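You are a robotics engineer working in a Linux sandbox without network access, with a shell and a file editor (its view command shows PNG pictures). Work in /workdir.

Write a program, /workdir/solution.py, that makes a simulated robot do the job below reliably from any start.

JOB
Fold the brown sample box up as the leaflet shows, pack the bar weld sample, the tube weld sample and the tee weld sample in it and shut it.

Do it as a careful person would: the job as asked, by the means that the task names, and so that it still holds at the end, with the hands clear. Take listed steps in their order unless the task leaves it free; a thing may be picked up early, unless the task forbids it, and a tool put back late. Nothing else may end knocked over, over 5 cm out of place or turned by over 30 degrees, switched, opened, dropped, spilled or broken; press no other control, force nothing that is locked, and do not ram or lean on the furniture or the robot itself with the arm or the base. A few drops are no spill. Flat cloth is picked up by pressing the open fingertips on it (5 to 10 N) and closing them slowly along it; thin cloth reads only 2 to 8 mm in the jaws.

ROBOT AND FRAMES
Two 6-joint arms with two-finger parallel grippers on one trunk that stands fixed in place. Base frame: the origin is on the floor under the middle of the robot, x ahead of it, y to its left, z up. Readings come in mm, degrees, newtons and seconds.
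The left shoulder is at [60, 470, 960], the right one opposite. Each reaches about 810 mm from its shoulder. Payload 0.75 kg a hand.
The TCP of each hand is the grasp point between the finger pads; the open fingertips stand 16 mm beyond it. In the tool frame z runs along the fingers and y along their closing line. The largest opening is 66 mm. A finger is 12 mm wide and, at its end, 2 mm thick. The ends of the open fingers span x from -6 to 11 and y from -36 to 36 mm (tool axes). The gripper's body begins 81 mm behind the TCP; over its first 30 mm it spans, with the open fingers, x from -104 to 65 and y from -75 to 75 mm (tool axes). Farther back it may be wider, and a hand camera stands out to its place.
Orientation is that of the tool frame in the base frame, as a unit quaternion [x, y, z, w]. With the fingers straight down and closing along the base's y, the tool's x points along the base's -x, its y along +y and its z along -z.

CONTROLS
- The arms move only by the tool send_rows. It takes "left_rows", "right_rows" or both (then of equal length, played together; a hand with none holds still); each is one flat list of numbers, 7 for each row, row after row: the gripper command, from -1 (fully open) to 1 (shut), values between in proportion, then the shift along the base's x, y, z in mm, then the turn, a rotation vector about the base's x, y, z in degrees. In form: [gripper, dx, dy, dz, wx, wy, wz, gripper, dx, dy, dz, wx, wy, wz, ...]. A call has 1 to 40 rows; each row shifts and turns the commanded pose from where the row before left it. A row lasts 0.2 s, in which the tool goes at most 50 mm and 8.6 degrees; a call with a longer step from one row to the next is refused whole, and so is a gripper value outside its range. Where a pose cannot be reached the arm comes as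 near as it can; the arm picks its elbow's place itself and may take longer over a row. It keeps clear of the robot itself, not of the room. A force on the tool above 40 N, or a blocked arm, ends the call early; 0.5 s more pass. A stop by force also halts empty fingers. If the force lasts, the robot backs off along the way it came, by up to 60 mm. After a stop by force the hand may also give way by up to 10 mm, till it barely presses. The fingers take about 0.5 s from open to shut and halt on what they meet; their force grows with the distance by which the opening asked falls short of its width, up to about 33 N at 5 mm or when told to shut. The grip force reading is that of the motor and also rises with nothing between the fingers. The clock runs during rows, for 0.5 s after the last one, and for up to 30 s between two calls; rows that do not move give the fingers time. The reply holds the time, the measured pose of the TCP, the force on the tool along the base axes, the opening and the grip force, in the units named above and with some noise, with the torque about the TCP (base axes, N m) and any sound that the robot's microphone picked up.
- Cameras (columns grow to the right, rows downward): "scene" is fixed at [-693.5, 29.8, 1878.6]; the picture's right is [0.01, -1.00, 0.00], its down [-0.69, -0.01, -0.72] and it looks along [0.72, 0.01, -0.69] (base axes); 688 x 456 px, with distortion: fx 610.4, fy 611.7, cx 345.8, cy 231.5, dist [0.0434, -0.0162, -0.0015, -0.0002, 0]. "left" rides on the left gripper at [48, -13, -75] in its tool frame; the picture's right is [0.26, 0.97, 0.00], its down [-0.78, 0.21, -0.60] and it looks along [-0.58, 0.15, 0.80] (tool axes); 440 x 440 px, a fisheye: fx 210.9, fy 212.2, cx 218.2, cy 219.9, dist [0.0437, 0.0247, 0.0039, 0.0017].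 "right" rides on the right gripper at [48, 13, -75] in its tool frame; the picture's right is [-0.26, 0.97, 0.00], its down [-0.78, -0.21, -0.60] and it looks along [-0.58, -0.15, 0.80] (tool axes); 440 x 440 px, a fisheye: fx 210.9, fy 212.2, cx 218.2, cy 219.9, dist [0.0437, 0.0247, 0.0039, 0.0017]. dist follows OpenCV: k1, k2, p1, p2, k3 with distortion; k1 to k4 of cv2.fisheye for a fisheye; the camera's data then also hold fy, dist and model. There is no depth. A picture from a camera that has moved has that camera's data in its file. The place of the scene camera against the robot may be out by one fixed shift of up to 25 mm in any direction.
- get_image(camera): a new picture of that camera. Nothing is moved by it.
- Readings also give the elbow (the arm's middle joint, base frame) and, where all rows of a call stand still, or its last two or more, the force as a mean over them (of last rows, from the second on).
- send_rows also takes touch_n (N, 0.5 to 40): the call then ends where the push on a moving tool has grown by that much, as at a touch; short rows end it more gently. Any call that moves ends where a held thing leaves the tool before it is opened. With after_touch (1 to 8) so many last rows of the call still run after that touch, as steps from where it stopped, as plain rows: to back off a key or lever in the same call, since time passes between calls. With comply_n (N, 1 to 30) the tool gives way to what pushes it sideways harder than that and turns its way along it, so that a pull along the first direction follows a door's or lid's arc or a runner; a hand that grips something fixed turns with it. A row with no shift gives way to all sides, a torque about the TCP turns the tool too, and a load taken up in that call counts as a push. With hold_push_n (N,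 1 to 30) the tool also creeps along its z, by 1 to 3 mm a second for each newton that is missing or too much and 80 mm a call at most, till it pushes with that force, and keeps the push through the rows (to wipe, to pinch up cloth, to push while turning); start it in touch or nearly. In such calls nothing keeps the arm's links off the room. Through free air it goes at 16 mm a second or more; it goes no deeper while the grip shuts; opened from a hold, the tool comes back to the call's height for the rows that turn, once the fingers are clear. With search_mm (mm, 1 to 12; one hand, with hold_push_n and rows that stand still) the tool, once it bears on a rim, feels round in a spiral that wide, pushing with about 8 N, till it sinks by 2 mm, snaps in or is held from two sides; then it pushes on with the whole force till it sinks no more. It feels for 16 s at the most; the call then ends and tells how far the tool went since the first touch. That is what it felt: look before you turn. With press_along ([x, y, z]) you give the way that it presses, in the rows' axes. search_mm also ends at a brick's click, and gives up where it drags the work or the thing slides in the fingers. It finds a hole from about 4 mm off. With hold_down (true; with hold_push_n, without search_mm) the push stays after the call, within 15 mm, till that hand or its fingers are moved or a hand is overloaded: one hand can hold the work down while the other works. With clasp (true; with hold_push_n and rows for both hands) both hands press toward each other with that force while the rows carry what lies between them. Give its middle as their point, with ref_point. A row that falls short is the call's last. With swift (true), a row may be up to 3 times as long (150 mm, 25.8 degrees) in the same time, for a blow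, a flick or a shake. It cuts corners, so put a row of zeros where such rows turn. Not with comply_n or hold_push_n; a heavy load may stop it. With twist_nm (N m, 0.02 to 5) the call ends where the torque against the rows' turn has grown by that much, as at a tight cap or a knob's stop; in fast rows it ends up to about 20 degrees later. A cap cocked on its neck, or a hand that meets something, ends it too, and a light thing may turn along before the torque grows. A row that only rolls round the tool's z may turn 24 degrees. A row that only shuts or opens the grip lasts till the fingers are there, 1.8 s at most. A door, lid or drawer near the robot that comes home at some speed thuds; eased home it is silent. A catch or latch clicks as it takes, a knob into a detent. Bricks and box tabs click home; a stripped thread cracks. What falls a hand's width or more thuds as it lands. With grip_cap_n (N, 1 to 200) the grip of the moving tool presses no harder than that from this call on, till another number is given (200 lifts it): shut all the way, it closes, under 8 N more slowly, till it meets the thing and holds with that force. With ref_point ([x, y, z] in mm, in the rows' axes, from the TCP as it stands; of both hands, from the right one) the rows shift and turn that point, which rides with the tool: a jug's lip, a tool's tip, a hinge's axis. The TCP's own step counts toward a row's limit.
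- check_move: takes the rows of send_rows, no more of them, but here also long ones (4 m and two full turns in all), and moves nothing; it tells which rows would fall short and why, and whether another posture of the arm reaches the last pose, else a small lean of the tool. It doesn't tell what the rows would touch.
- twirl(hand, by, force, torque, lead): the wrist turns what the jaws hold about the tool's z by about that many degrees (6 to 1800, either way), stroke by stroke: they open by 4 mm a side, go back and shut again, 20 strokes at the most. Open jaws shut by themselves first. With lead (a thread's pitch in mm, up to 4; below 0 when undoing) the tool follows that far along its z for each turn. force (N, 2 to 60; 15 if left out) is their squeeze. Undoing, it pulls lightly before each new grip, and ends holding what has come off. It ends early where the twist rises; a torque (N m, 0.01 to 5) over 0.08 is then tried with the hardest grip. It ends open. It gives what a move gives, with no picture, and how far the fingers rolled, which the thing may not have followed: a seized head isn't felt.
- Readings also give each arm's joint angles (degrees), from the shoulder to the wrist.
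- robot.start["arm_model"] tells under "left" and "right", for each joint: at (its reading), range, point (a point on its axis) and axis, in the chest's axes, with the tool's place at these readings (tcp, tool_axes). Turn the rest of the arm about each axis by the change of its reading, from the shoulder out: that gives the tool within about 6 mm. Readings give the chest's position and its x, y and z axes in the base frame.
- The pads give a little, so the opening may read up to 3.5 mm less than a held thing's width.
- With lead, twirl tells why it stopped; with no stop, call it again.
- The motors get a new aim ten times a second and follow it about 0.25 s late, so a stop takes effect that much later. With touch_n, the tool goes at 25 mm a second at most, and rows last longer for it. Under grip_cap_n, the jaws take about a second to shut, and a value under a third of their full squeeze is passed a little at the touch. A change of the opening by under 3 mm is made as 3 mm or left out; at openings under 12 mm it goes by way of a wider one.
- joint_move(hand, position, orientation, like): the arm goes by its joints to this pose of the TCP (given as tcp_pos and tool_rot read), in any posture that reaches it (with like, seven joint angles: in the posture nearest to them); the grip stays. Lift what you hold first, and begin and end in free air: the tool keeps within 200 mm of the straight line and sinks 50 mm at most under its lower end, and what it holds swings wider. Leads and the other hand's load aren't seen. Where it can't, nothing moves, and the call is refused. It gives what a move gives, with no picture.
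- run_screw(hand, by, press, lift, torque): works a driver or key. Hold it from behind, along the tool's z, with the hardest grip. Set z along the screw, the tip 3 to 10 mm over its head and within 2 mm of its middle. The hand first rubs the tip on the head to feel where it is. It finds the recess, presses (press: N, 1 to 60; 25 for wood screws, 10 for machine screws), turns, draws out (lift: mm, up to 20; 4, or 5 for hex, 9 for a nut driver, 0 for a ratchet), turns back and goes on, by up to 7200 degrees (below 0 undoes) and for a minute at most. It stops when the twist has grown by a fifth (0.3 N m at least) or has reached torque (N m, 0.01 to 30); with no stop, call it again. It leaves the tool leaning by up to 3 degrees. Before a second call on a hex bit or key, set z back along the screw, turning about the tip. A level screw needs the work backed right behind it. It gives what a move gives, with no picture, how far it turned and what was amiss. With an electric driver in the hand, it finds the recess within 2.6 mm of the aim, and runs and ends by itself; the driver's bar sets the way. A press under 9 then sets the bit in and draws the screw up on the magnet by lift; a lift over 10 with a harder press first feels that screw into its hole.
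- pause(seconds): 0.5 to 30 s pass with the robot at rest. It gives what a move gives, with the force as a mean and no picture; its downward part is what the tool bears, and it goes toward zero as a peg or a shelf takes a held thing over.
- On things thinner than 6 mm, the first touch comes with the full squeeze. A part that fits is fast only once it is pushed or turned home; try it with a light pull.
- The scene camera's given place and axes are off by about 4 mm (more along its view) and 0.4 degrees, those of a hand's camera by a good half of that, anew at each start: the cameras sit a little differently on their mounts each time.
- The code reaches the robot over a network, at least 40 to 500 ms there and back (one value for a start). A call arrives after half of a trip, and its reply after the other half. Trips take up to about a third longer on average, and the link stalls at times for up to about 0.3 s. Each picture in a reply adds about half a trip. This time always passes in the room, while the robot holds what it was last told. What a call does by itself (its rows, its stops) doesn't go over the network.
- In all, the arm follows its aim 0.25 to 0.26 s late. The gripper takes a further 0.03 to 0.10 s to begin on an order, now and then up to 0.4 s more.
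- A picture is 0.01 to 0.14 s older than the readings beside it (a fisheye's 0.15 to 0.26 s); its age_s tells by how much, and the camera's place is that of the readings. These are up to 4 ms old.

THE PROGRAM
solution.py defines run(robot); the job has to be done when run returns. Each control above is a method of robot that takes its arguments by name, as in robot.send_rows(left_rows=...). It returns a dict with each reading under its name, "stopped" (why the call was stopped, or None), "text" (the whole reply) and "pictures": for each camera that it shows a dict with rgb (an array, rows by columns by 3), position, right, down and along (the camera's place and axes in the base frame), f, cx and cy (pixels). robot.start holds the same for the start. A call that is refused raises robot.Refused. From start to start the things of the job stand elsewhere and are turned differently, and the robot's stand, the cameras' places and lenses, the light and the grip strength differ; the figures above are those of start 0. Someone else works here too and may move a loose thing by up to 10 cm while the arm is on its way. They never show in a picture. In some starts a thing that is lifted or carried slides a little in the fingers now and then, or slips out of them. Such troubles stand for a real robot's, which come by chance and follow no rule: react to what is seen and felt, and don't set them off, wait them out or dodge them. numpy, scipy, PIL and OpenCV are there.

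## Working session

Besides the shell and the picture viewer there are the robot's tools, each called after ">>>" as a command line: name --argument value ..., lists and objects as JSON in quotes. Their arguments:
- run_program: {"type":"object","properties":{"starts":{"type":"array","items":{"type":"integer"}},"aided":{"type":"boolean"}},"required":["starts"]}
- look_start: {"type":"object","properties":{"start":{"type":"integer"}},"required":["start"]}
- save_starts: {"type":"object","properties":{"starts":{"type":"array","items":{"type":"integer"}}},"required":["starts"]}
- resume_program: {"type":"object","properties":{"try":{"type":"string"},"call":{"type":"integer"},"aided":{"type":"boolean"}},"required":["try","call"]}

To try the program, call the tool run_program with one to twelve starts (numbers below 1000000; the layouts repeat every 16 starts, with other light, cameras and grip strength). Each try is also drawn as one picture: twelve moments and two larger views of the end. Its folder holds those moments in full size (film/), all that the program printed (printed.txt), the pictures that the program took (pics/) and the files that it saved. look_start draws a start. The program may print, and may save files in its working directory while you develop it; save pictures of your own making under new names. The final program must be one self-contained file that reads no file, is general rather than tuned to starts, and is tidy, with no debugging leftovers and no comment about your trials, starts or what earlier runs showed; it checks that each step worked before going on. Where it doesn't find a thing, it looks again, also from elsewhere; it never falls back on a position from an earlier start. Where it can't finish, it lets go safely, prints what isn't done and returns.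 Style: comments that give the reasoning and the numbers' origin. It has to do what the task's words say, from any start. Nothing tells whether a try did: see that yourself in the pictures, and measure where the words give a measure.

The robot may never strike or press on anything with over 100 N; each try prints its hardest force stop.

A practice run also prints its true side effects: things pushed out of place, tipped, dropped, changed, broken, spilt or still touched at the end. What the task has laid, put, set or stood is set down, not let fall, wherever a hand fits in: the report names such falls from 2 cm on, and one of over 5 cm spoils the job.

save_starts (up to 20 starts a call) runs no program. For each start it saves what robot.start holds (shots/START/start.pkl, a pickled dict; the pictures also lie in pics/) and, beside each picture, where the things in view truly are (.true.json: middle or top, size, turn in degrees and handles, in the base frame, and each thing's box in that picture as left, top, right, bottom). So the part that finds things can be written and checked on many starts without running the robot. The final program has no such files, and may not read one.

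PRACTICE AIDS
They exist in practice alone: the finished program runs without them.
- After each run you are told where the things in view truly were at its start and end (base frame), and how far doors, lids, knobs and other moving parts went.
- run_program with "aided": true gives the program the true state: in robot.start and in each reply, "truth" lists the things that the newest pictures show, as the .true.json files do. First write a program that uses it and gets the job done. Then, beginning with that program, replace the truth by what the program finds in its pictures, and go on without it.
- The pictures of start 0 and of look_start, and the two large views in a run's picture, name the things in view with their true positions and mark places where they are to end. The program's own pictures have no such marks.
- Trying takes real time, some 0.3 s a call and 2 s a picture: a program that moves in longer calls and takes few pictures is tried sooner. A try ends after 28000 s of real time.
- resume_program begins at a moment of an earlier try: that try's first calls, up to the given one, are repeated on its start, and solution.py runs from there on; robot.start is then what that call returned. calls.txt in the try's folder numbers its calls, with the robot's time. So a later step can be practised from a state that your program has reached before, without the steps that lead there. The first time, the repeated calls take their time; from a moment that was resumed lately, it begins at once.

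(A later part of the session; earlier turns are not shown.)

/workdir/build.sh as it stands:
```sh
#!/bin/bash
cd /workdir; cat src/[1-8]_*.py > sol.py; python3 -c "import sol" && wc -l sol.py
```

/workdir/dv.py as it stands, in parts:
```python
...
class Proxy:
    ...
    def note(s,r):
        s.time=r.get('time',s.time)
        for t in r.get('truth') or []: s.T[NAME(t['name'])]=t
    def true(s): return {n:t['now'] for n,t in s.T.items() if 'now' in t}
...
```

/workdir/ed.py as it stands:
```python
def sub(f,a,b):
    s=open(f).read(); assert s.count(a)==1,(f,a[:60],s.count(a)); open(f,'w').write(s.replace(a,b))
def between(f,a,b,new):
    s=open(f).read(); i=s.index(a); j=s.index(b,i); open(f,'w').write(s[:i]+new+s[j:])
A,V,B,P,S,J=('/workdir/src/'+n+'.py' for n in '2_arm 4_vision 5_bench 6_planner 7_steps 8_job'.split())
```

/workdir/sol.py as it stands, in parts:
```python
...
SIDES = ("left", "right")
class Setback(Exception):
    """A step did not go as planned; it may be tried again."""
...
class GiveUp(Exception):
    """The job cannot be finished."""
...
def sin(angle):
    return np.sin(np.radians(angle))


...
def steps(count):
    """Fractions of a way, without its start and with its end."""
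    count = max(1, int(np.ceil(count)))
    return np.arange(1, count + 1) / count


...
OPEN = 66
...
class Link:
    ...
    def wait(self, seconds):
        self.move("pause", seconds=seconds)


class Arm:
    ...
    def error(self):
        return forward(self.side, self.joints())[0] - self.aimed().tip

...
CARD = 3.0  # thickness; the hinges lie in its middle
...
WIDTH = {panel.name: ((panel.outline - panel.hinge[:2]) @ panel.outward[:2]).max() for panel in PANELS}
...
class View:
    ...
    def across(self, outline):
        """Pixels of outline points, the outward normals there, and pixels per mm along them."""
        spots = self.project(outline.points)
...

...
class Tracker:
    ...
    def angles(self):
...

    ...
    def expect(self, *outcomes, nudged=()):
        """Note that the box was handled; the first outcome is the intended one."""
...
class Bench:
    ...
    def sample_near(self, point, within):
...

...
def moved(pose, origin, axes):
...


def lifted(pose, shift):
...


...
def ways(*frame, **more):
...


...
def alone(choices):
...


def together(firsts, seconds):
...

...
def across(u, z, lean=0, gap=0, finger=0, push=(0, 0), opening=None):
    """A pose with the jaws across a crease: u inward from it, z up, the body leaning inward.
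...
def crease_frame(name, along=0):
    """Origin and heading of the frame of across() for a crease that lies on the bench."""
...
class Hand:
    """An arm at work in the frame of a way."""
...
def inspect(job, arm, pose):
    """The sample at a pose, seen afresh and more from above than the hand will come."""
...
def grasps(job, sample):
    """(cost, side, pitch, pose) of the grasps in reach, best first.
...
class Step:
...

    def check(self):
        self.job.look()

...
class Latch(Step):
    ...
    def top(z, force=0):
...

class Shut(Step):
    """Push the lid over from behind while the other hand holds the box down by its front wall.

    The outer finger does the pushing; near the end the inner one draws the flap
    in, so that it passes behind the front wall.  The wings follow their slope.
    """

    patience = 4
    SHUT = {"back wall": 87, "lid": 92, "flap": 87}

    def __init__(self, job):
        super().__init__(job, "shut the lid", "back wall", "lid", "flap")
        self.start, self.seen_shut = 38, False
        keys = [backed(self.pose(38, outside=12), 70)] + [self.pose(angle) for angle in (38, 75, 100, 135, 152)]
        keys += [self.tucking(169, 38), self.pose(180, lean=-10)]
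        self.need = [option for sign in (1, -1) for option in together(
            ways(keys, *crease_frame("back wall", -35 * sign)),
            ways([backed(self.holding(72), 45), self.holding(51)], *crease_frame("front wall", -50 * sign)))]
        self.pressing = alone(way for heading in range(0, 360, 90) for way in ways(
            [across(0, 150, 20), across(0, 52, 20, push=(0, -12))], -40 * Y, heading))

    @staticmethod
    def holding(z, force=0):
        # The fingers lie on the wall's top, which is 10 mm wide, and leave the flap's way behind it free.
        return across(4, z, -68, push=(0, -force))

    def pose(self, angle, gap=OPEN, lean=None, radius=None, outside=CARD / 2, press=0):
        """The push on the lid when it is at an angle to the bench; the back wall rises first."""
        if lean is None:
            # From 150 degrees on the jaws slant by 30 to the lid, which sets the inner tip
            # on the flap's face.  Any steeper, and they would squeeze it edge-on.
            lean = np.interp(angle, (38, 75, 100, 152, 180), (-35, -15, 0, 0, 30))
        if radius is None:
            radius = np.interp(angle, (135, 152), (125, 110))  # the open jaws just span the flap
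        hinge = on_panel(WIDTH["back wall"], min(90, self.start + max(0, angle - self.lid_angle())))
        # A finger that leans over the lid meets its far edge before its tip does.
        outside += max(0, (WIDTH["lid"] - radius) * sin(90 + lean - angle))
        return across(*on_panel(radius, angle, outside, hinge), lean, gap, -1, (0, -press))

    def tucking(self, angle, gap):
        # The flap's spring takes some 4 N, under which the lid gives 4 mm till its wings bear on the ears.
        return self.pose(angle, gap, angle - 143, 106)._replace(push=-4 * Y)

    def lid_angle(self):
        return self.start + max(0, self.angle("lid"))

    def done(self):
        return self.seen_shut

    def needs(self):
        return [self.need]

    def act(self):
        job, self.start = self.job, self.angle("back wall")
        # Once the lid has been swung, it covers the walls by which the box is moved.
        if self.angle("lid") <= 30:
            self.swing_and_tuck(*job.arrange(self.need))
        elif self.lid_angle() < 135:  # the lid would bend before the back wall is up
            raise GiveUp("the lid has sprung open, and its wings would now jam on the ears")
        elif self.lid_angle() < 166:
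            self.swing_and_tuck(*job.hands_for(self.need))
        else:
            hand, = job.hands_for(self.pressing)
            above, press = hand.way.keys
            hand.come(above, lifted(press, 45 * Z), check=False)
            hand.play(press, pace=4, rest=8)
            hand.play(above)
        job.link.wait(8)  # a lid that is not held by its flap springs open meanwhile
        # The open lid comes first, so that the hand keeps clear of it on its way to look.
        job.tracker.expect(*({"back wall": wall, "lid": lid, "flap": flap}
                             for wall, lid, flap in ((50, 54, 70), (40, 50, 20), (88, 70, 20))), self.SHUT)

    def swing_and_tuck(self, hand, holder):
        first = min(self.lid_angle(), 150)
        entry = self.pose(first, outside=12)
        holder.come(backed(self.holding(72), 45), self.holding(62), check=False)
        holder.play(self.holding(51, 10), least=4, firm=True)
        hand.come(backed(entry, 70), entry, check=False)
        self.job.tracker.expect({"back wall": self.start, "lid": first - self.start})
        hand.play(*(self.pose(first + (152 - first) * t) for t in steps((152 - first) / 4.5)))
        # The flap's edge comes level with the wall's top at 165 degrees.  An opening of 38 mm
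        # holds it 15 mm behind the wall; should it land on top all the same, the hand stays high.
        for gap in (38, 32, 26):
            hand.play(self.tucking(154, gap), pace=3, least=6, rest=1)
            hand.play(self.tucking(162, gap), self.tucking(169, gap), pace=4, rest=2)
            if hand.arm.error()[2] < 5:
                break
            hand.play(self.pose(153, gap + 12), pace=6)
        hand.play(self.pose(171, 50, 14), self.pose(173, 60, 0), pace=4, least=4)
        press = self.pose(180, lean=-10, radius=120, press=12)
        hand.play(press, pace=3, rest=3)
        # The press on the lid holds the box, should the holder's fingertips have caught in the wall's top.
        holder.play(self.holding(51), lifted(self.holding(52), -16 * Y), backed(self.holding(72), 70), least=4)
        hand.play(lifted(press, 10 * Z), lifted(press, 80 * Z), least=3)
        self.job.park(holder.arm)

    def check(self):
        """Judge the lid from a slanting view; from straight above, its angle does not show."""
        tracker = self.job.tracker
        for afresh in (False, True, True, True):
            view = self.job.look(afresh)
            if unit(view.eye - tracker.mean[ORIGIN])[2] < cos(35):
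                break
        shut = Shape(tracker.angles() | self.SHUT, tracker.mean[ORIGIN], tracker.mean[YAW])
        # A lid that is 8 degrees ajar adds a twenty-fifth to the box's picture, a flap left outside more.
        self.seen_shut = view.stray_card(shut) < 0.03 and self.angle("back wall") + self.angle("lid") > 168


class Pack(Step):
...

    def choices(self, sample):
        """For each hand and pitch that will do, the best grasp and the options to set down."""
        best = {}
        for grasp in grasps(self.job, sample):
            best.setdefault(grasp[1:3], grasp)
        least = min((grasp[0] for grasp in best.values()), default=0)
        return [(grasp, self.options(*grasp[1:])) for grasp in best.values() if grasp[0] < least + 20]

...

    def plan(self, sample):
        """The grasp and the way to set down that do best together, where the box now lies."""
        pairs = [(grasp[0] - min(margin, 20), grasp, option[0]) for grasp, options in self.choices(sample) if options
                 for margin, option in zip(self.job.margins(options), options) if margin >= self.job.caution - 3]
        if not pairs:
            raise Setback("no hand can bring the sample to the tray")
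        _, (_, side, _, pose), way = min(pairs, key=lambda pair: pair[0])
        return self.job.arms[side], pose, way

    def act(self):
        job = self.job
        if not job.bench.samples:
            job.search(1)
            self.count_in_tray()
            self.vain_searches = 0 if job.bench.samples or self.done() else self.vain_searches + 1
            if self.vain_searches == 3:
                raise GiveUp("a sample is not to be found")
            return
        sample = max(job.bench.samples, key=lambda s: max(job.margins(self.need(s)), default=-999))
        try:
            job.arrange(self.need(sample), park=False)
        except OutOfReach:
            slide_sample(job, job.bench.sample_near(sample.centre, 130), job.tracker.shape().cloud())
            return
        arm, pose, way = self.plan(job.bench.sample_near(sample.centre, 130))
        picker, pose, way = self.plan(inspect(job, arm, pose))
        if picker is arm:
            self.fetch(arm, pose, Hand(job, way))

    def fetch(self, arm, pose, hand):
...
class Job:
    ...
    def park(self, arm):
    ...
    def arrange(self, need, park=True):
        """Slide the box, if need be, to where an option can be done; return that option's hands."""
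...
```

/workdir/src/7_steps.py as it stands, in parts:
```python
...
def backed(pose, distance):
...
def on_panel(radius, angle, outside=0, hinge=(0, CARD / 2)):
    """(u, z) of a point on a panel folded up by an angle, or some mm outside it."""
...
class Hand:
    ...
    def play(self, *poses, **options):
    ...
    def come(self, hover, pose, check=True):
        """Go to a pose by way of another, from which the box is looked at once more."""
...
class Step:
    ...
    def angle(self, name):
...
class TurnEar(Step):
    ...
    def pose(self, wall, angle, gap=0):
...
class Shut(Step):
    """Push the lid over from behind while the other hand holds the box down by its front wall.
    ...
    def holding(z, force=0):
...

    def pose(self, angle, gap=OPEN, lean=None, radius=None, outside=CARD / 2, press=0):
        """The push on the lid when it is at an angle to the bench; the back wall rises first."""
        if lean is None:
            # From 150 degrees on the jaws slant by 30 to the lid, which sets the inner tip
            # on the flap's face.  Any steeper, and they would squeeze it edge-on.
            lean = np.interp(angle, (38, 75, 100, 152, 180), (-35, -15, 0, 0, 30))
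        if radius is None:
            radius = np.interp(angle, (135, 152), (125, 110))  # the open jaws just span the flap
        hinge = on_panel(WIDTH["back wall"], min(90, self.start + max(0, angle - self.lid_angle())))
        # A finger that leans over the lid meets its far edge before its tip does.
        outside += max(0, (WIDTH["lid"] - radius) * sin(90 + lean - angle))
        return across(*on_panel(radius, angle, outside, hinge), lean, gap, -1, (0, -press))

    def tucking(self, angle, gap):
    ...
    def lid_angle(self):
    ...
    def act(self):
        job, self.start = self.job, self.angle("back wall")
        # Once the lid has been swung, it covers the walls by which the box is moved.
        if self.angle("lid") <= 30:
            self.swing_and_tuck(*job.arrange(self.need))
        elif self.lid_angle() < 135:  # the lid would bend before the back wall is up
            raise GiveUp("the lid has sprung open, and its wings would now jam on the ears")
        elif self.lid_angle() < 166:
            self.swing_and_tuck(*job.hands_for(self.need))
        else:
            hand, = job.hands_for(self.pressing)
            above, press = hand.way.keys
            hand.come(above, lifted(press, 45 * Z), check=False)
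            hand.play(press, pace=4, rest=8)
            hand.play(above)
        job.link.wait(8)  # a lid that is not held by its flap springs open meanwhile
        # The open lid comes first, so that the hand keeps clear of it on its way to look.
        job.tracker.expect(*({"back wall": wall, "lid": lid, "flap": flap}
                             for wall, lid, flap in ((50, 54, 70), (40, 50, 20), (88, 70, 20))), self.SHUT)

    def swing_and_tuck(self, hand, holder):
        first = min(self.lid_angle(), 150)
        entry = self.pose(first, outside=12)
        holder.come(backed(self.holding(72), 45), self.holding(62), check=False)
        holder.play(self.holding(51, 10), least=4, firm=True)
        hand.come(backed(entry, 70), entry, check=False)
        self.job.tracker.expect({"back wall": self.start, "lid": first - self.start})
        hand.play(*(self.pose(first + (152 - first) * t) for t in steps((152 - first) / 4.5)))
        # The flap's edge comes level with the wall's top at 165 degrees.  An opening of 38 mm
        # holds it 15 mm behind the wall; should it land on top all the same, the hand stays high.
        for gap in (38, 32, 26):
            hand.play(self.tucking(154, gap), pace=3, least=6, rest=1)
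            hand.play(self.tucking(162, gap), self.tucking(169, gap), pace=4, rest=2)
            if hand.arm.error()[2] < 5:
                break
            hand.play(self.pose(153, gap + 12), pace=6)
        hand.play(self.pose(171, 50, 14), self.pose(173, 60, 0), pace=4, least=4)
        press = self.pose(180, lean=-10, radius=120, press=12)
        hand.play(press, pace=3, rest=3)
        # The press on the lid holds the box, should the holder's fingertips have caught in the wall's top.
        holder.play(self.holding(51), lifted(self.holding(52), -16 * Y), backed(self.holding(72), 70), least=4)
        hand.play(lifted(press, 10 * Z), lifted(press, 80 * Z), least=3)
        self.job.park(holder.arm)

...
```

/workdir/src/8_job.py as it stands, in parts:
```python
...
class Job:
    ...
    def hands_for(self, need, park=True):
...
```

View /workdir/v/a.png

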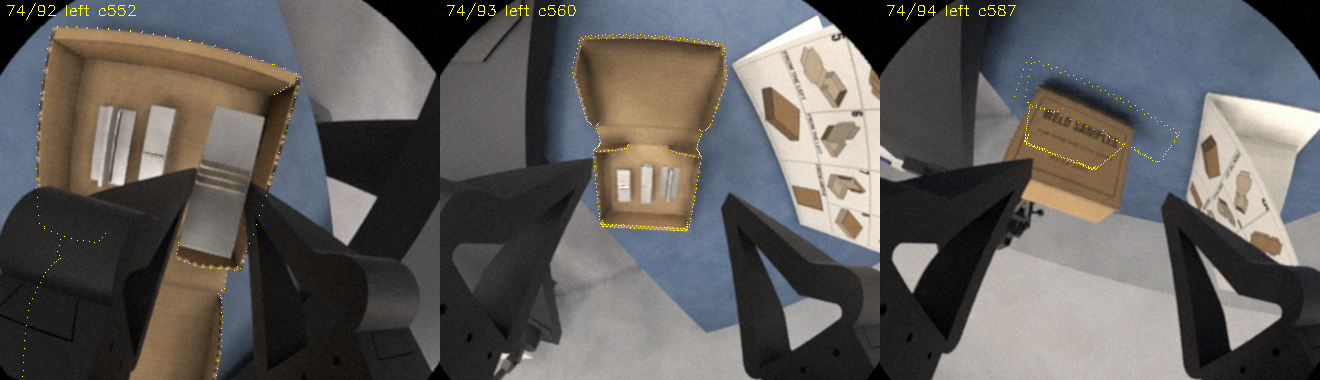

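```bash
cd /workdir; echo 070_start74 > cfg.txt; cat > tweak.py <<'E'
import cv2
def snap(tag):
    ims=[P.r.get_image(camera=c) for c in ('scene','right','left')]
    for r in ims: P.note(r)
    say(tag,' '.join(f"{''.join(w[0] for w in n.split())}={a:.0f}" for n,a in P.true().items() if n in ('back wall','lid','flap','left wing','right wing','left back ear','right back ear','left side','right side')))
    for r,c in zip(ims,('scene','right','left')): cv2.imwrite(f'{tag}_{c}.png',r['pictures'][c]['rgb'][...,::-1])
def swing_and_tuck(self, hand, holder):
    first = min(self.lid_angle(), 150)
    entry = self.pose(first, outside=12)
    holder.come(backed(self.holding(72), 45), self.holding(62), check=False)
    holder.play(self.holding(51, 10), least=4, firm=True)
    hand.come(backed(entry, 70), entry, check=False)
    a=first
    for b in (75,90,105,120,130,140,152):
        hand.play(*(self.pose(a + (b - a) * t) for t in steps((b - a) / 4.5))); a=b
        snap(f's{b}')
    raise KeyboardInterrupt
Shut.swing_and_tuck=swing_and_tuck
E
```

```text
(no output)
```

>>> resume_program --try "070_start74" --call 560 --aided true

```text
start 74: the program ran to its end; ended at 1199 s after 37 calls; force stops 1, the hardest at 40 N; side effects: wj box roll is still touched; wj box lid is still touched; wj box flap is still touched; picture: runs/071_start74/film.png
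truly, at the start (base frame, mm): brown sample box middle [433.0, 253.0, 741.0], turned 26.0 degrees; bar weld sample middle [548.0, 21.0, 748.0], turned -129.0 degrees; brown sample box inside top [432.0, 254.0, 743.0], turned 26.0 degrees; tube weld sample middle [452.0, -31.0, 750.0], turned -51.0 degrees; tee weld sample middle [618.0, 71.0, 750.0], turned 143.0 degrees; brown sample box left front ear middle [377.0, 105.0, 741.0], turned to -0.0 degrees (shut 90.0, open 0.0); brown sample box back wall middle [386.0, 348.0, 741.0], turned to -0.0 degrees (shut 90.0, open 0.0); brown sample box right back ear middle [490.0, 398.0, 742.0], turned to 0.0 degrees (shut 90.0, open 0.0); brown sample box lid middle [342.0, 438.0, 741.0], turned to 0.0 degrees (shut 90.0, open 0.0); brown sample box right lid wing middle [435.0, 487.0, 741.0], turned to 0.0 degrees (shut 90.0, open 0.0); brown sample box right side middle [537.0, 304.0, 741.0], turned to -0.0 degrees (shut 90.0, open 0.0); brown sample box left back ear middle [283.0, 296.0, 741.0], turned to 0.0 degrees (shut 90.0, open 0.0); brown sample box inner wall middle [504.0, 109.0, 741.0], turned to -0.0 degrees (shut 90.0, open 0.0); brown sample box left lid wing middle [246.0, 394.0, 741.0], turned to 0.0 degrees (shut 90.0, open 0.0); leaflet middle [696.0, 388.0, 873.0], turned -37.0 degrees; brown sample box wall top middle [492.0, 133.0, 741.0], turned to -0.0 degrees (shut 90.0, open 0.0)
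truly, at the end (base frame, mm): brown sample box middle [391.0, 181.0, 741.0], turned 11.0 degrees; bar weld sample middle [346.0, 169.0, 751.0], turned -79.0 degrees; brown sample box lid flap middle [403.0, 122.0, 872.0], turned to 60.0 degrees (shut 90.0, open 0.0); brown sample box wall top middle [406.0, 104.0, 790.0], turned to 80.0 degrees (shut 90.0, open 0.0); brown sample box front wall middle [407.0, 100.0, 766.0], turned to 89.5 degrees (shut 90.0, open 0.0); brown sample box inner wall middle [406.0, 107.0, 767.0], turned to 99.0 degrees (shut 90.0, open 0.0); brown sample box lid middle [387.0, 200.0, 835.0], turned to 53.2 degrees (shut 90.0, open 0.0); brown sample box right lid wing middle [475.0, 204.0, 822.0], turned to 89.5 degrees (shut 90.0, open 0.0); brown sample box left side middle [301.0, 163.0, 766.0], turned to 89.0 degrees (shut 90.0, open 0.0); brown sample box left lid wing middle [304.0, 169.0, 822.0], turned to 90.1 degrees (shut 90.0, open 0.0); brown sample box right side middle [481.0, 199.0, 766.0], turned to 89.0 degrees (shut 90.0, open 0.0); brown sample box right back ear middle [439.0, 270.0, 766.0], turned to 90.0 degrees (shut 90.0, open 0.0); brown sample box back wall middle [375.0, 260.0, 766.0], turned to 90.5 degrees (shut 90.0, open 0.0); brown sample box left back ear middle [312.0, 245.0, 766.0], turned to 90.0 degrees (shut 90.0, open 0.0); leaflet middle [697.0, 389.0, 873.0], turned -38.0 degrees
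truly, parts that move: brown sample box left front ear turns from 90 (shut) to 0 (open) degrees: -0 at the start, -16.4 to 147.9 on the way, 89.7 at the end; brown sample box back wall turns from 90 (shut) to 0 (open) degrees: -0 at the start, -1.9 to 90.5 on the way, 90.5 at the end; brown sample box right back ear turns from 90 (shut) to 0 (open) degrees: 0 at the start, -19.5 to 148 on the way, 90 at the end; brown sample box lid turns from 90 (shut) to 0 (open) degrees: 0 at the start, -0.7 to 53.2 on the way, 53.2 at the end; brown sample box right lid wing turns from 90 (shut) to 0 (open) degrees: 0 at the start, 0 to 158.8 on the way, 89.5 at the end; brown sample box right side turns from 90 (shut) to 0 (open) degrees: -0 at the start, -0 to 145 on the way, 89 at the end; brown sample box left back ear turns from 90 (shut) to 0 (open) degrees: 0 at the start, -16.7 to 147.3 on the way, 90 at the end; brown sample box inner wall turns from 90 (shut) to 0 (open) degrees: -0 at the start, -0 to 150.3 on the way, 99 at the end
```

```bash
cd /workdir; cut -c1-150 runs/071_start74/trace.txt | grep -v "travel\|view_of\|trim" | sed 's/ \(bar\|tee\|tub\)=[^ ]*//g'; ls runs/071_start74
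```

```text
# resume ('/workdir/runs/070_start74/states.pkl', 560) 1163.1 1163.3
# [560] 1163s Shut#1
#  hands [('l', '35,82,0', 1), ('r', '-50,-82,0', 1)] 17
562 come:1313 r e-1,2,-3 F-9,-7,6 g0.0 
565 swing_and_tuck:11 r e-0,-2,1 F1,1,14 g0.0
567 come:1313 l e3,-2,-3 F3,0,4 g66.1 
570 swing_and_tuck:15 l e-2,3,-2 F-9,6,-1 g66.1 rbe=88 lid=5
# s75 bw=70 rbe=88 l=5 rw=90 rs=89 lbe=84 lw=90 ls=89 f=65
571 swing_and_tuck:15 l e-1,5,-2 F-8,9,-2 g66.1 bw=83 lid=7
# s90 bw=83 rbe=89 l=7 rw=90 rs=89 lbe=84 lw=90 ls=89 f=65
572 swing_and_tuck:15 l e-1,4,-1 F-8,10,-2 g66.1 rbe=90 lid=12
# s105 bw=90 rbe=90 l=12 rw=90 rs=89 lbe=84 lw=90 ls=89 f=65
573 swing_and_tuck:15 l e1,6,-1 F-9,11,-1 g66.1 bw=90 lid=26 lbe=90
# s120 bw=90 rbe=90 l=27 rw=90 rs=89 lbe=90 lw=90 ls=89 f=65
574 swing_and_tuck:15 l e1,5,-0 F-9,12,1 g66.1 lid=37
# s130 bw=90 rbe=90 l=37 rw=90 rs=89 lbe=90 lw=90 ls=89 f=65
575 swing_and_tuck:15 l e1,3,2 F-7,12,1 g66.1 lid=47
# s140 bw=90 rbe=90 l=47 rw=90 rs=89 lbe=90 lw=90 ls=89 f=65
576 swing_and_tuck:15 l e3,2,16 F3,-4,21 g66.4 lid=53 flap=60
# s152 bw=90 rbe=90 l=53 rw=90 rs=89 lbe=90 lw=90 ls=89 f=60
# stop
# end 576 1198s cpu2 lfe=90 bw=90 rbe=90 lid=53 rw=90 rs=89 lbe=90 iw=99 lw=90 wt=80 ls=89 flap=60 fw=90 rfe=90
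calls.txt
film
film.png
out.txt
pics
pics.pkl
printed.txt
s105_left.png
s105_right.png
s105_scene.png
s120_left.png
s120_right.png
s120_scene.png
s130_left.png
s130_right.png
s130_scene.png
s140_left.png
s140_right.png
s140_scene.png
s152_left.png
s152_right.png
s152_scene.png
s75_left.png
s75_right.png
s75_scene.png
s90_left.png
s90_right.png
s90_scene.png
servo.pkl
solution.py
states.pkl
trace.txt
```

```bash
cd /workdir; python3 - <<'E'
import cv2,numpy as np
d='runs/071_start74/'
s=cv2.imread(d+'s152_scene.png'); r=cv2.imread(d+'s152_right.png'); l=cv2.imread(d+'s152_left.png')
s=cv2.resize(s[170:320,190:340],(440,440),interpolation=cv2.INTER_CUBIC)
cv2.imwrite('v/a.png',np.hstack([s,r,l]))
E
```

```text
(no output)
```

View /workdir/v/a.png

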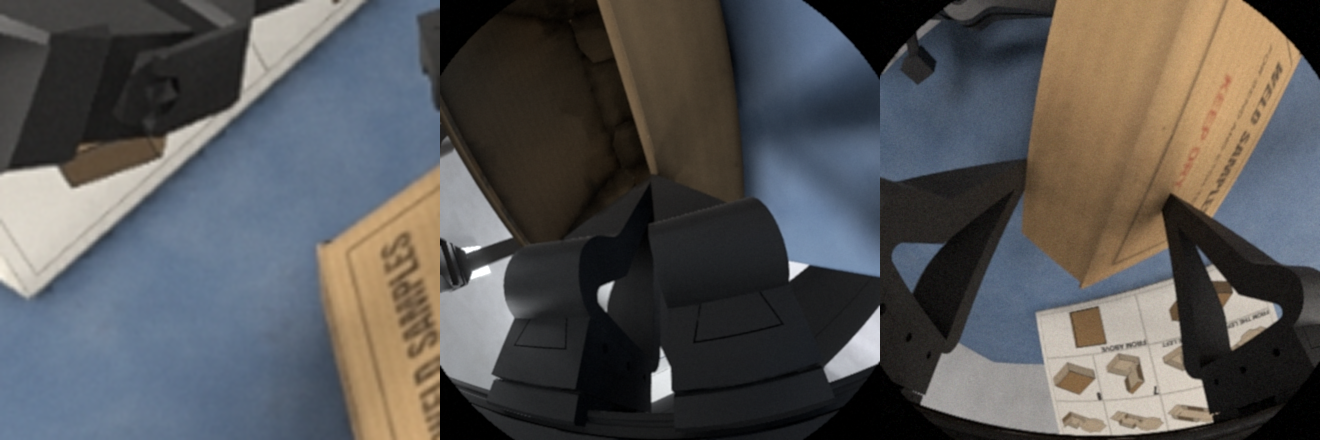

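```bash
cd /workdir; cat > e1.py <<'E'
from ed import *
between(S,'    def pose(self, angle, gap=OPEN, lean=None, radius=None, outside=CARD / 2, press=0):','        hinge = on_panel(WIDTH["back wall"]','''    def pose(self, angle, gap=OPEN, lean=None, radius=128, outside=CARD / 2, press=0):
        """The push on the lid when it is at an angle to the bench; the back wall rises first.

        At this radius the inner finger passes the flap's edge with 10 mm to spare.
        """
        if lean is None:
            # In the end the jaws slant by only 24 degrees to the lid, so that in closing the inner
            # tip meets the flap's face.  From 35 on they would squeeze the flap edge to edge.
            lean = np.interp(angle, (38, 75, 100, 152), (-35, -15, 0, -4))
''')
sub(S,'''            hand.play(self.pose(153, gap + 12), pace=6)
        hand.play(self.pose(171, 50, 14), self.pose(173, 60, 0), pace=4, least=4)''','''            hand.play(self.tucking(154, gap), self.pose(152), pace=6)
        else:
            raise Setback("the flap does not pass behind the front wall")
        hand.play(self.pose(171, 50, 14, 110), self.pose(173, 60, 0, 110), pace=4, least=4)''')
between(S,'''        # Once the lid has been swung, it covers''','''    def swing_and_tuck''','''        if self.angle("lid") > 30 and self.lid_angle() < 135:  # the lid would bend before the back wall is up
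            raise GiveUp("the lid has sprung open, and its wings would now jam on the ears")
        if self.lid_angle() >= 166:
            hand, = job.hands_for(self.pressing)
            above, press = hand.way.keys
            hand.come(above, lifted(press, 45 * Z), check=False)
            hand.play(press, pace=4, rest=8)
            hand.play(above)
        else:
            # Once the lid has been swung, it covers the walls by which the box is moved.
            self.swing_and_tuck(*(job.hands_for if self.angle("lid") > 30 else job.arrange)(self.need))
        job.link.wait(8)  # a lid that is not held by its flap springs open meanwhile

''')
E
sed -n '/def expect/,/def doubt/p' src/4_vision.py; sed -n '/def doubt/,/^    def [a-z_]*(/p' src/4_vision.py | head -20;  sed -n '/def observe/,/^    def confirm/p' src/4_vision.py
```

```text
    def expect(self, *outcomes, nudged=()):
        """Note that the box was handled; the first outcome is the intended one."""
        self.may_have_moved()
        self.outcomes = list(outcomes) or self.outcomes
        for name, slot in SLOT.items():
            self.mean[slot] = self.outcomes[0].get(name, self.mean[slot])
            if name not in self.locked and (name in nudged or abs(self.mean[slot]) > 3):
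                self.cov[slot, slot] += (3 if name in nudged else 0.8) ** 2

    def assume(self, angles, spread):
        """Take angles as known to within a spread, so that they need no search."""
        slots = [SLOT[name] for name in angles]
        self.mean[slots], self.outcomes = list(angles.values()), [{}]
        self.cov[slots], self.cov[:, slots] = 0, 0
        self.cov[slots, slots] = spread ** 2

    def lock(self, angles):
        self.locked = angles
        self.assume(angles, 0.3)

    def doubt(self, names):
    def doubt(self, names):
        """Have the next view search for some creases afresh."""
        if not self.outcomes[0]:
            self.outcomes = [{name: self.mean[SLOT[name]] for name in names if name not in self.locked}]

    def wobble(self):
    def observe(self, view, reach=55):
        """Update from a view; False, and no change, if the model does not explain it."""
        fits = [self.fit(view, outcome, reach) for outcome in self.outcomes]
        _, (hits, misses, _), surprise, state, spread = max(fits, key=lambda fit: fit[0])
        good = hits >= 30 and misses <= 0.2 * hits and surprise < 80
        if good:
            self.mean, self.cov, self.outcomes = state, spread, [{}]
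        self.corrected(view)
        return good

    def relocate(self, view):
        """Look for the box wherever the view shows card, turned any way; True if it is found."""
        grid = bench_grid(8, self.height() + 10)
        card = (pick_up(view.kind, view.project(grid)) > 0.5) & view.shows(grid)
        if card.sum() < 200:
            return False
        before, middle = self.place(), Shape(self.angles()).cloud().mean(0)
        self.may_have_moved(80)
        trials = []
        for yaw in before[2] + np.arange(-180, 180, 45):
            self.mean[PLACE] = *(grid[card].mean(0) - turn(Z, yaw) @ middle)[:2], yaw
            score, _, _, state, _ = self.fit(view, self.outcomes[0], 90)
            trials.append((score, *state[PLACE]))
        self.mean[PLACE] = max(trials)[1:]
        if self.observe(view, 30):
            return True
        self.mean[PLACE] = before
        return False

    def confirm(self, view):
```

```bash
cd /workdir; cat > e1.py <<'E'
from ed import *
between(S,'class Shut(Step):','    def check(self):\n        """Judge','''class Shut(Step):
    """Push the lid over from behind while the other hand holds the box down by its front wall.

    The outer finger does the pushing; near the end the inner one draws the flap
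    in, so that it passes behind the front wall.  The wings follow their slope.
    """

    patience = 4
    # What may come of a try.  An open lid comes first, so that the hands keep clear of it.
    OUTCOMES = [{"back wall": wall, "lid": lid, "flap": flap} for wall, lid, flap in (
        (50, 54, 70), (42, 20, 66), (40, 50, 20), (88, 70, 20), (87, 92, 87))]

    def __init__(self, job):
        super().__init__(job, "shut the lid", "back wall", "lid", "flap")
        self.wall_slope = self.lid_slope = 35  # their angles to the bench before the push
        self.seen_shut = False
        keys = [backed(self.pose(35, outside=12), 70)] + [self.pose(angle) for angle in (35, 75, 100, 135, 152)]
        keys += [self.tucking(169, 38), self.pose(180, lean=-10, radius=120)]
        self.need = [option for sign in (1, -1) for option in together(
            ways(keys, *crease_frame("back wall", -35 * sign)),
            ways([backed(self.holding(72), 45), self.holding(51)], *crease_frame("front wall", -50 * sign)))]
        self.pressing = alone(way for heading in range(0, 360, 90) for way in ways(
            [across(0, 150, 20), across(0, 52, 20, push=(0, -12))], -40 * Y, heading))

    @staticmethod
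    def holding(z, force=0):
        # The fingers lie on the wall's top, which is 10 mm wide, and leave the flap's way behind it free.
        return across(4, z, -68, push=(0, -force))

    def pose(self, angle, gap=OPEN, lean=None, radius=128, outside=CARD / 2, press=0):
        """The push on the lid when it is at an angle to the bench; the back wall rises first.

        At the usual radius the inner finger passes the flap's edge with 10 mm to spare.
        """
        if lean is None:
            # In the end the jaws slant by only 24 degrees to the lid, so that in closing the
            # inner tip meets the flap's face.  From 35 on they would squeeze it edge to edge.
            lean = np.interp(angle, (35, 75, 100, 152), (-36, -15, 0, -4))
        hinge = on_panel(WIDTH["back wall"], min(90, self.wall_slope + max(0, angle - self.lid_slope)))
        # A finger that leans over the lid meets its far edge before its tip does.
        outside += max(0, (WIDTH["lid"] - radius) * sin(90 + lean - angle))
        return across(*on_panel(radius, angle, outside, hinge), lean, gap, -1, (0, -press))

    def tucking(self, angle, gap):
        # The flap's spring takes some 4 N, under which the lid gives 4 mm till its wings bear on the ears.
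        return self.pose(angle, gap, angle - 143, 106)._replace(push=-4 * Y)

    def done(self):
        return self.seen_shut

    def needs(self):
        return [self.need]

    def act(self):
        job, bend = self.job, max(0, self.angle("lid"))
        self.wall_slope = self.angle("back wall")
        self.lid_slope = self.wall_slope + bend
        if bend <= 30:
            self.swing_and_tuck(*job.arrange(self.need))
        elif self.lid_slope < 135:  # the lid would bend before the back wall is up
            raise GiveUp("the lid has sprung open, and its wings would now jam on the ears")
        elif self.lid_slope < 166:  # the lid covers the walls by which the box could be moved
            self.swing_and_tuck(*job.hands_for(self.need))
        else:
            self.press_down(*job.hands_for(self.pressing))
        job.link.wait(8)  # a lid that is not held by its flap springs open meanwhile

    def press_down(self, hand):
        above, press = hand.way.keys
        hand.come(above, lifted(press, 45 * Z), check=False)
        self.job.tracker.expect(*self.OUTCOMES)
        hand.play(press, pace=4, rest=8)
        hand.play(above)

    def swing_and_tuck(self, hand, holder):
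        first = min(self.lid_slope, 150)
        entry = self.pose(first, outside=12)
        holder.come(backed(self.holding(72), 45), self.holding(62), check=False)
        holder.play(self.holding(51, 10), least=4, firm=True)
        hand.come(backed(entry, 70), entry, check=False)
        self.job.tracker.expect(*self.OUTCOMES)
        hand.play(*(self.pose(first + (152 - first) * t) for t in steps((152 - first) / 4.5)))
        # The flap's edge comes level with the wall's top at 165 degrees.  An opening of 38 mm
        # holds it 15 mm behind the wall; should it land on top all the same, the hand stays high.
        for gap in (38, 32, 26):
            if gap < 38:
                hand.play(self.tucking(154, hand.arm.gap), self.pose(152), pace=6)
            hand.play(self.tucking(154, gap), pace=3, least=6, rest=1)
            hand.play(self.tucking(162, gap), self.tucking(169, gap), pace=4, rest=2)
            if hand.arm.error()[2] < 5:
                break
        if hand.arm.error()[2] > 12:
            raise Setback("the flap does not pass behind the front wall")
        hand.play(self.pose(171, 50, 14, 110), self.pose(173, 60, 0, 110), pace=4, least=4)
        press = self.pose(180, lean=-10, radius=120, press=12)
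        hand.play(press, pace=3, rest=3)
        # The press on the lid holds the box, should the holder's fingertips have caught in the wall's top.
        holder.play(self.holding(51), lifted(self.holding(52), -16 * Y), backed(self.holding(72), 70), least=4)
        hand.play(lifted(press, 10 * Z), lifted(press, 80 * Z), least=3)
        self.job.park(holder.arm)

''')
sub(S,'tracker.angles() | self.SHUT,','tracker.angles() | self.OUTCOMES[-1],')
# Pack: keep the hand that has inspected the sample
sub(S,'''    def plan(self, sample):
        """The grasp and the way to set down that do best together, where the box now lies."""
        pairs = [(grasp[0] - min(margin, 20), grasp, option[0]) for grasp, options in self.choices(sample) if options
                 for margin''','''    def plan(self, sample, sides=SIDES):
        """The grasp and the way to set down that do best together, where the box now lies."""
        pairs = [(grasp[0] - min(margin, 20), grasp, option[0])
                 for grasp, options in self.choices(sample, sides) if options
                 for margin''')
sub(S,'''    def choices(self, sample):
        """For each hand and pitch that will do, the best grasp and the options to set down."""
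        best = {}
        for grasp in grasps(self.job, sample):
            best.setdefault(grasp[1:3], grasp)
''','''    def choices(self, sample, sides=SIDES):
        """For each hand and pitch that will do, the best grasp and the options to set down."""
        best = {}
        for grasp in grasps(self.job, sample):
            if grasp[1] in sides:
                best.setdefault(grasp[1:3], grasp)
''')
sub(S,'''        arm, pose, way = self.plan(job.bench.sample_near(sample.centre, 130))
        picker, pose, way = self.plan(inspect(job, arm, pose))
        if picker is arm:
            self.fetch(arm, pose, Hand(job, way))
''','''        arm, pose, _ = self.plan(job.bench.sample_near(sample.centre, 130))
        _, pose, way = self.plan(inspect(job, arm, pose), [arm.side])
        self.fetch(arm, pose, Hand(job, way))
''')
E
python3 e1.py; ./build.sh; rm tweak.py; grep -n "SHUT\|lid_angle" sol.py fk.py dv.py | head
```

```text
2503 sol.py
```

>>> resume_program --try "070_start74" --call 560 --aided true

```text
start 74: the program ran to its end; ended at 1236 s after 23 calls; force stops 0; side effects: none; picture: runs/072_start74/film.png
truly, at the start (base frame, mm): brown sample box middle [433.0, 253.0, 741.0], turned 26.0 degrees; bar weld sample middle [548.0, 21.0, 748.0], turned -129.0 degrees; brown sample box inside top [432.0, 254.0, 743.0], turned 26.0 degrees; tube weld sample middle [452.0, -31.0, 750.0], turned -51.0 degrees; tee weld sample middle [618.0, 71.0, 750.0], turned 143.0 degrees; brown sample box left front ear middle [377.0, 105.0, 741.0], turned to -0.0 degrees (shut 90.0, open 0.0); brown sample box back wall middle [386.0, 348.0, 741.0], turned to -0.0 degrees (shut 90.0, open 0.0); brown sample box right back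 ear middle [490.0, 398.0, 742.0], turned to 0.0 degrees (shut 90.0, open 0.0); brown sample box lid middle [342.0, 438.0, 741.0], turned to 0.0 degrees (shut 90.0, open 0.0); brown sample box right lid wing middle [435.0, 487.0, 741.0], turned to 0.0 degrees (shut 90.0, open 0.0); brown sample box right side middle [537.0, 304.0, 741.0], turned to -0.0 degrees (shut 90.0, open 0.0); brown sample box left back ear middle [283.0, 296.0, 741.0], turned to 0.0 degrees (shut 90.0, open 0.0); brown sample box inner wall middle [504.0, 109.0, 741.0], turned to -0.0 degrees (shut 90.0, open 0.0); brown sample box left lid wing middle [246.0, 394.0, 741.0], turned to 0.0 degrees (shut 90.0, open 0.0); leaflet middle [696.0, 388.0, 873.0], turned -37.0 degrees; brown sample box wall top middle [492.0, 133.0, 741.0], turned to -0.0 degrees (shut 90.0, open 0.0)
truly, at the end (base frame, mm): brown sample box back wall middle [374.0, 262.0, 766.0], turned to 87.3 degrees (shut 90.0, open 0.0); brown sample box left back ear middle [312.0, 245.0, 766.0], turned to 89.4 degrees (shut 90.0, open 0.0); brown sample box lid middle [389.0, 188.0, 790.0], turned to 92.0 degrees (shut 90.0, open 0.0)
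truly, parts that move: brown sample box left front ear turns from 90 (shut) to 0 (open) degrees: -0 at the start, -0 to -0 on the way, -0 at the end; brown sample box back wall turns from 90 (shut) to 0 (open) degrees: -0 at the start, -0 to 90.5 on the way, 87.3 at the end; brown sample box right back ear turns from 90 (shut) to 0 (open) degrees: 0 at the start, 0 to 90.2 on the way, 89.4 at the end; brown sample box lid turns from 90 (shut) to 0 (open) degrees: 0 at the start, -0.7 to 92 on the way, 92 at the end; brown sample box right lid wing turns from 90 (shut) to 0 (open) degrees: 0 at the start, 0 to 89.5 on the way, 89.5 at the end; brown sample box right side turns from 90 (shut) to 0 (open) degrees: -0 at the start, -0 to 89.5 on the way, 89.5 at the end; brown sample box left back ear turns from 90 (shut) to 0 (open) degrees: 0 at the start, 0 to 90 on the way, 89.4 at the end; brown sample box inner wall turns from 90 (shut) to 0 (open) degrees: -0 at the start, -0 to 99.1 on the way, 99.1 at the end
The box is folded, packed and shut.
```

```bash
cd /workdir; cut -c1-150 runs/072_start74/trace.txt | grep -v "travel\|view_of\|trim" | sed 's/ \(bar\|tee\|tub\)=[^ ]*//g'
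```

```text
# resume ('/workdir/runs/070_start74/states.pkl', 560) 1163.1 1163.3
# [560] 1163s Shut#1
#  hands [('l', '35,82,0', 1), ('r', '-50,-82,0', 1)] 17
562 come:1313 r e-2,2,-3 F-8,-7,5 g0.0 
565 swing_and_tuck:2026 r e-1,-2,1 F-7,-4,20 g0.0
567 come:1313 l e3,-2,-2 F1,0,4 g66.1
570 swing_and_tuck:2029 l e1,4,0 F-8,11,1 g66.1 rbe=90 lid=60 lbe=90
571 swing_and_tuck:2035 l e2,4,3 F-6,7,2 g38.6 bw=84 lid=68 flap=126
572 swing_and_tuck:2036 l e2,3,2 F-9,13,2 g38.9 bw=86 lid=81 flap=129
573 swing_and_tuck:2041 l e2,3,2 F8,-12,-2 g59.9 bw=90 flap=96
574 swing_and_tuck:2043 l e1,11,-6 F6,-4,8 g66.1 lid=92 flap=88
575 swing_and_tuck:2045 r e2,-0,0 F8,6,-6 g0.0 
576 swing_and_tuck:2046 l e3,6,-1 F-0,1,-6 g65.8 bw=87
578 act:2013 
#   look 580 @391,181,11 e-4,1,0 bw=87(+2) lid=92(-8) flap=88(-17)
#   look 582 @391,181,11 e-2,2,0 bw=87(+2) lid=92(-4) flap=88(-22)
# ! 582 The box is folded, packed and shut.
# end 583 1236s cpu5 lfe=90 bw=87 rbe=89 lid=92 rw=90 rs=90 lbe=89 iw=99 lw=90 wt=80 ls=90 flap=88 fw=90 rfe=90
```

```bash
cd /workdir; for x in "64 86" "74 112"; do set -- $x; awk -v n=$2 '$1>=n-5 && $1<=n && $1!="#"' runs/070_start$1/trace.txt | cut -c1-210; echo; done; for r in 66 72 79; do echo == $r; grep -B8 "not in the jaws" runs/070_start$r/trace.txt | grep -v "^# \|trim" | cut -c1-170 | sed 's/ the commanded.*i//'; done
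```

```text
81 come:1313 l e2,0,2 F2,3,4 g26.0 
82 trim:360 l e1,-0,0 F-2,-4,6 g26.0 
83 overbend:1725 l e-1,-1,0 F-0,-3,7 g11.2 
84 overbend:1726 l e2,1,-0 F7,7,-5 g3.1 rs=50 rfe=-4 @=342,278,-119
85 overbend:1729 l e25,2,15 F14,-9,33 g8.6 rs=78 rfe=-18 @=343,279,-119
86 overbend:1731 l e27,3,22 F0,-1,4 g13.5 stopped in row 5 (left hand): the force on the tool passed its limit at 40 N (th rs=71 rfe=-14 @=344,289,-116

107 trim:360 l e-1,1,-2 F-0,5,3 g60.8 
108 trim:360 l e-0,1,-1 F-1,7,0 g60.8 
109 pinch:1639 l e0,2,-0 F-2,6,19 g60.5 
110 pinch:1643 l e6,2,-0 F-1,5,24 g54.3 
111 roll:1650 l e4,-1,-2 F-7,6,21 g51.8 ls=25 @=415,261,43
112 roll:1650 l e2,-2,-4 F3,-4,-3 g39.2 stopped in row 6 (left hand): the force on the tool passed its limit at 40 N (th ls=20 @=419,264,43

== 66
480 take_up:1455 r e-0,-0,-1 F-10,-1,5 g53.8 
481 take_up:1460 r e-2,-1,-3 F-11,-1,17 g53.8 
482 take_up:1463 r e-0,-1,-2 F2,1,-6 g53.8 
483 take_up:1464 r e1,-1,-0 F-6,-2,2 g24.6 bar=606,-251,748,0
484 take_up:1467 r e2,-3,-1 F-0,-1,1 g0.0 stopped in row 4 (right hand): the held thing left the tool; the commanded pose  bar=606,-241,752,-2
485 take_up:1467 l e-1,1,1 F3,-0,-1 g65.5 
486 take_up:1467 r e5,0,12 F0,0,-6 g0.0 
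== 72
46 take_up:1451 pic18 
47 take_up:1453 l e-2,-1,-2 F-13,3,4 g54.1 
50 take_up:1455 l e1,2,1 F-15,6,6 g54.1 @=463,73,-11
51 take_up:1460 l e2,2,3 F-11,4,17 g54.5 
52 take_up:1463 l e2,3,-0 F13,-4,-8 g54.1 
53 take_up:1464 l e3,2,2 F1,-1,2 g0.0 
== 79
466 take_up:1451 pic80 
467 take_up:1453 l e-0,3,-0 F2,2,4 g54.1 
470 take_up:1455 l e-0,-0,0 F1,2,3 g54.1 
471 take_up:1460 l e-1,1,-2 F-3,-1,13 g53.8 
472 take_up:1463 l e-0,-0,-1 F2,2,-9 g54.1 
473 take_up:1464 l e-1,-1,-0 F-2,0,3 g0.0 
--
483 take_up:1451 pic84 
484 take_up:1453 l e-2,2,0 F1,-1,3 g53.8 
487 take_up:1455 l e-1,1,-1 F1,-1,3 g53.8 
488 take_up:1460 l e-0,1,0 F2,0,17 g53.1 
489 take_up:1463 l e-2,1,-2 F4,-3,-5 g53.8 
490 take_up:1464 l e-2,0,-1 F2,-2,0 g0.0 
```

```bash
cd /workdir; awk '/Pack#1/{f=1} /Shut#1/{f=0} f' runs/070_start79/trace.txt | grep "pic\|!\|\[" | grep -v "hands" | cut -c1-100 | head -30; grep -o "\(bar\|tub\|tee\)=[^ ]*" runs/070_start79/trace.txt | awk -F'[=,]' '{k=$1; v=int($2/8)","int($3/8); if(l[k]!=v) printf "%s ",$0; l[k]=v}'; python3 pw.py 070_start79 79 80 83 84 87 88
```

```text
# [460] 976s Pack#1
462 inspect:1407 pic78 
464 inspect:1407 pic79 
466 take_up:1451 pic80 
# ! 473 To pack the three weld samples: the sample is not in the jaws; looking again.
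477 view_of:2289 pic81 
# [477] 1000s Pack#2
479 inspect:1407 pic82 
481 inspect:1407 pic83 
483 take_up:1451 pic84 
# ! 490 To pack the three weld samples: the sample is not in the jaws; looking again.
494 view_of:2289 pic85 
# [494] 1028s Pack#3
498 inspect:1407 pic86 
500 take_up:1451 pic87 tub=546,-161,750,-88
# ! 500 To pack the three weld samples: the sample is not where it was seen; looking again.
504 view_of:2289 pic88 
# [504] 1046s Pack#4
506 inspect:1407 pic89 
508 take_up:1451 pic90 
517 confirm:2322 pic91 
525 view_of:2289 pic92 
# [525] 1078s Pack#5
528 confirm:2322 pic93 
537 view_of:2289 pic94 
540 inspect:1407 pic95 
542 inspect:1407 pic96 
# ! 542 To pack the three weld samples: the sample is not where it was seen; looking again.
544 view_of:2289 pic97 
# [544] 1126s Pack#6
bar=365,-335,748,-7 tub=495,-231,750,-89 tee=558,-277,750,-66 tub=531,-182,750,-89 tub=546,-161,750,-88 bar=373,114,841,-100 bar=377,116,759,-101 bar=310,111,751,-108 tee=348,99,845,-108 tee=351,95,761,-108 tee=353,96,763,-109 tub=388,75,844,-108 tub=397,76,763,-109 bar=317,124,751,-109 tub=403,87,753,-110 tee=359,110,753,-110 tub=404,88,753,-110 tee=360,111,753,-110 bar=308,109,751,-105 tub=397,77,753,-106 tee=351,97,753,-106 
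```

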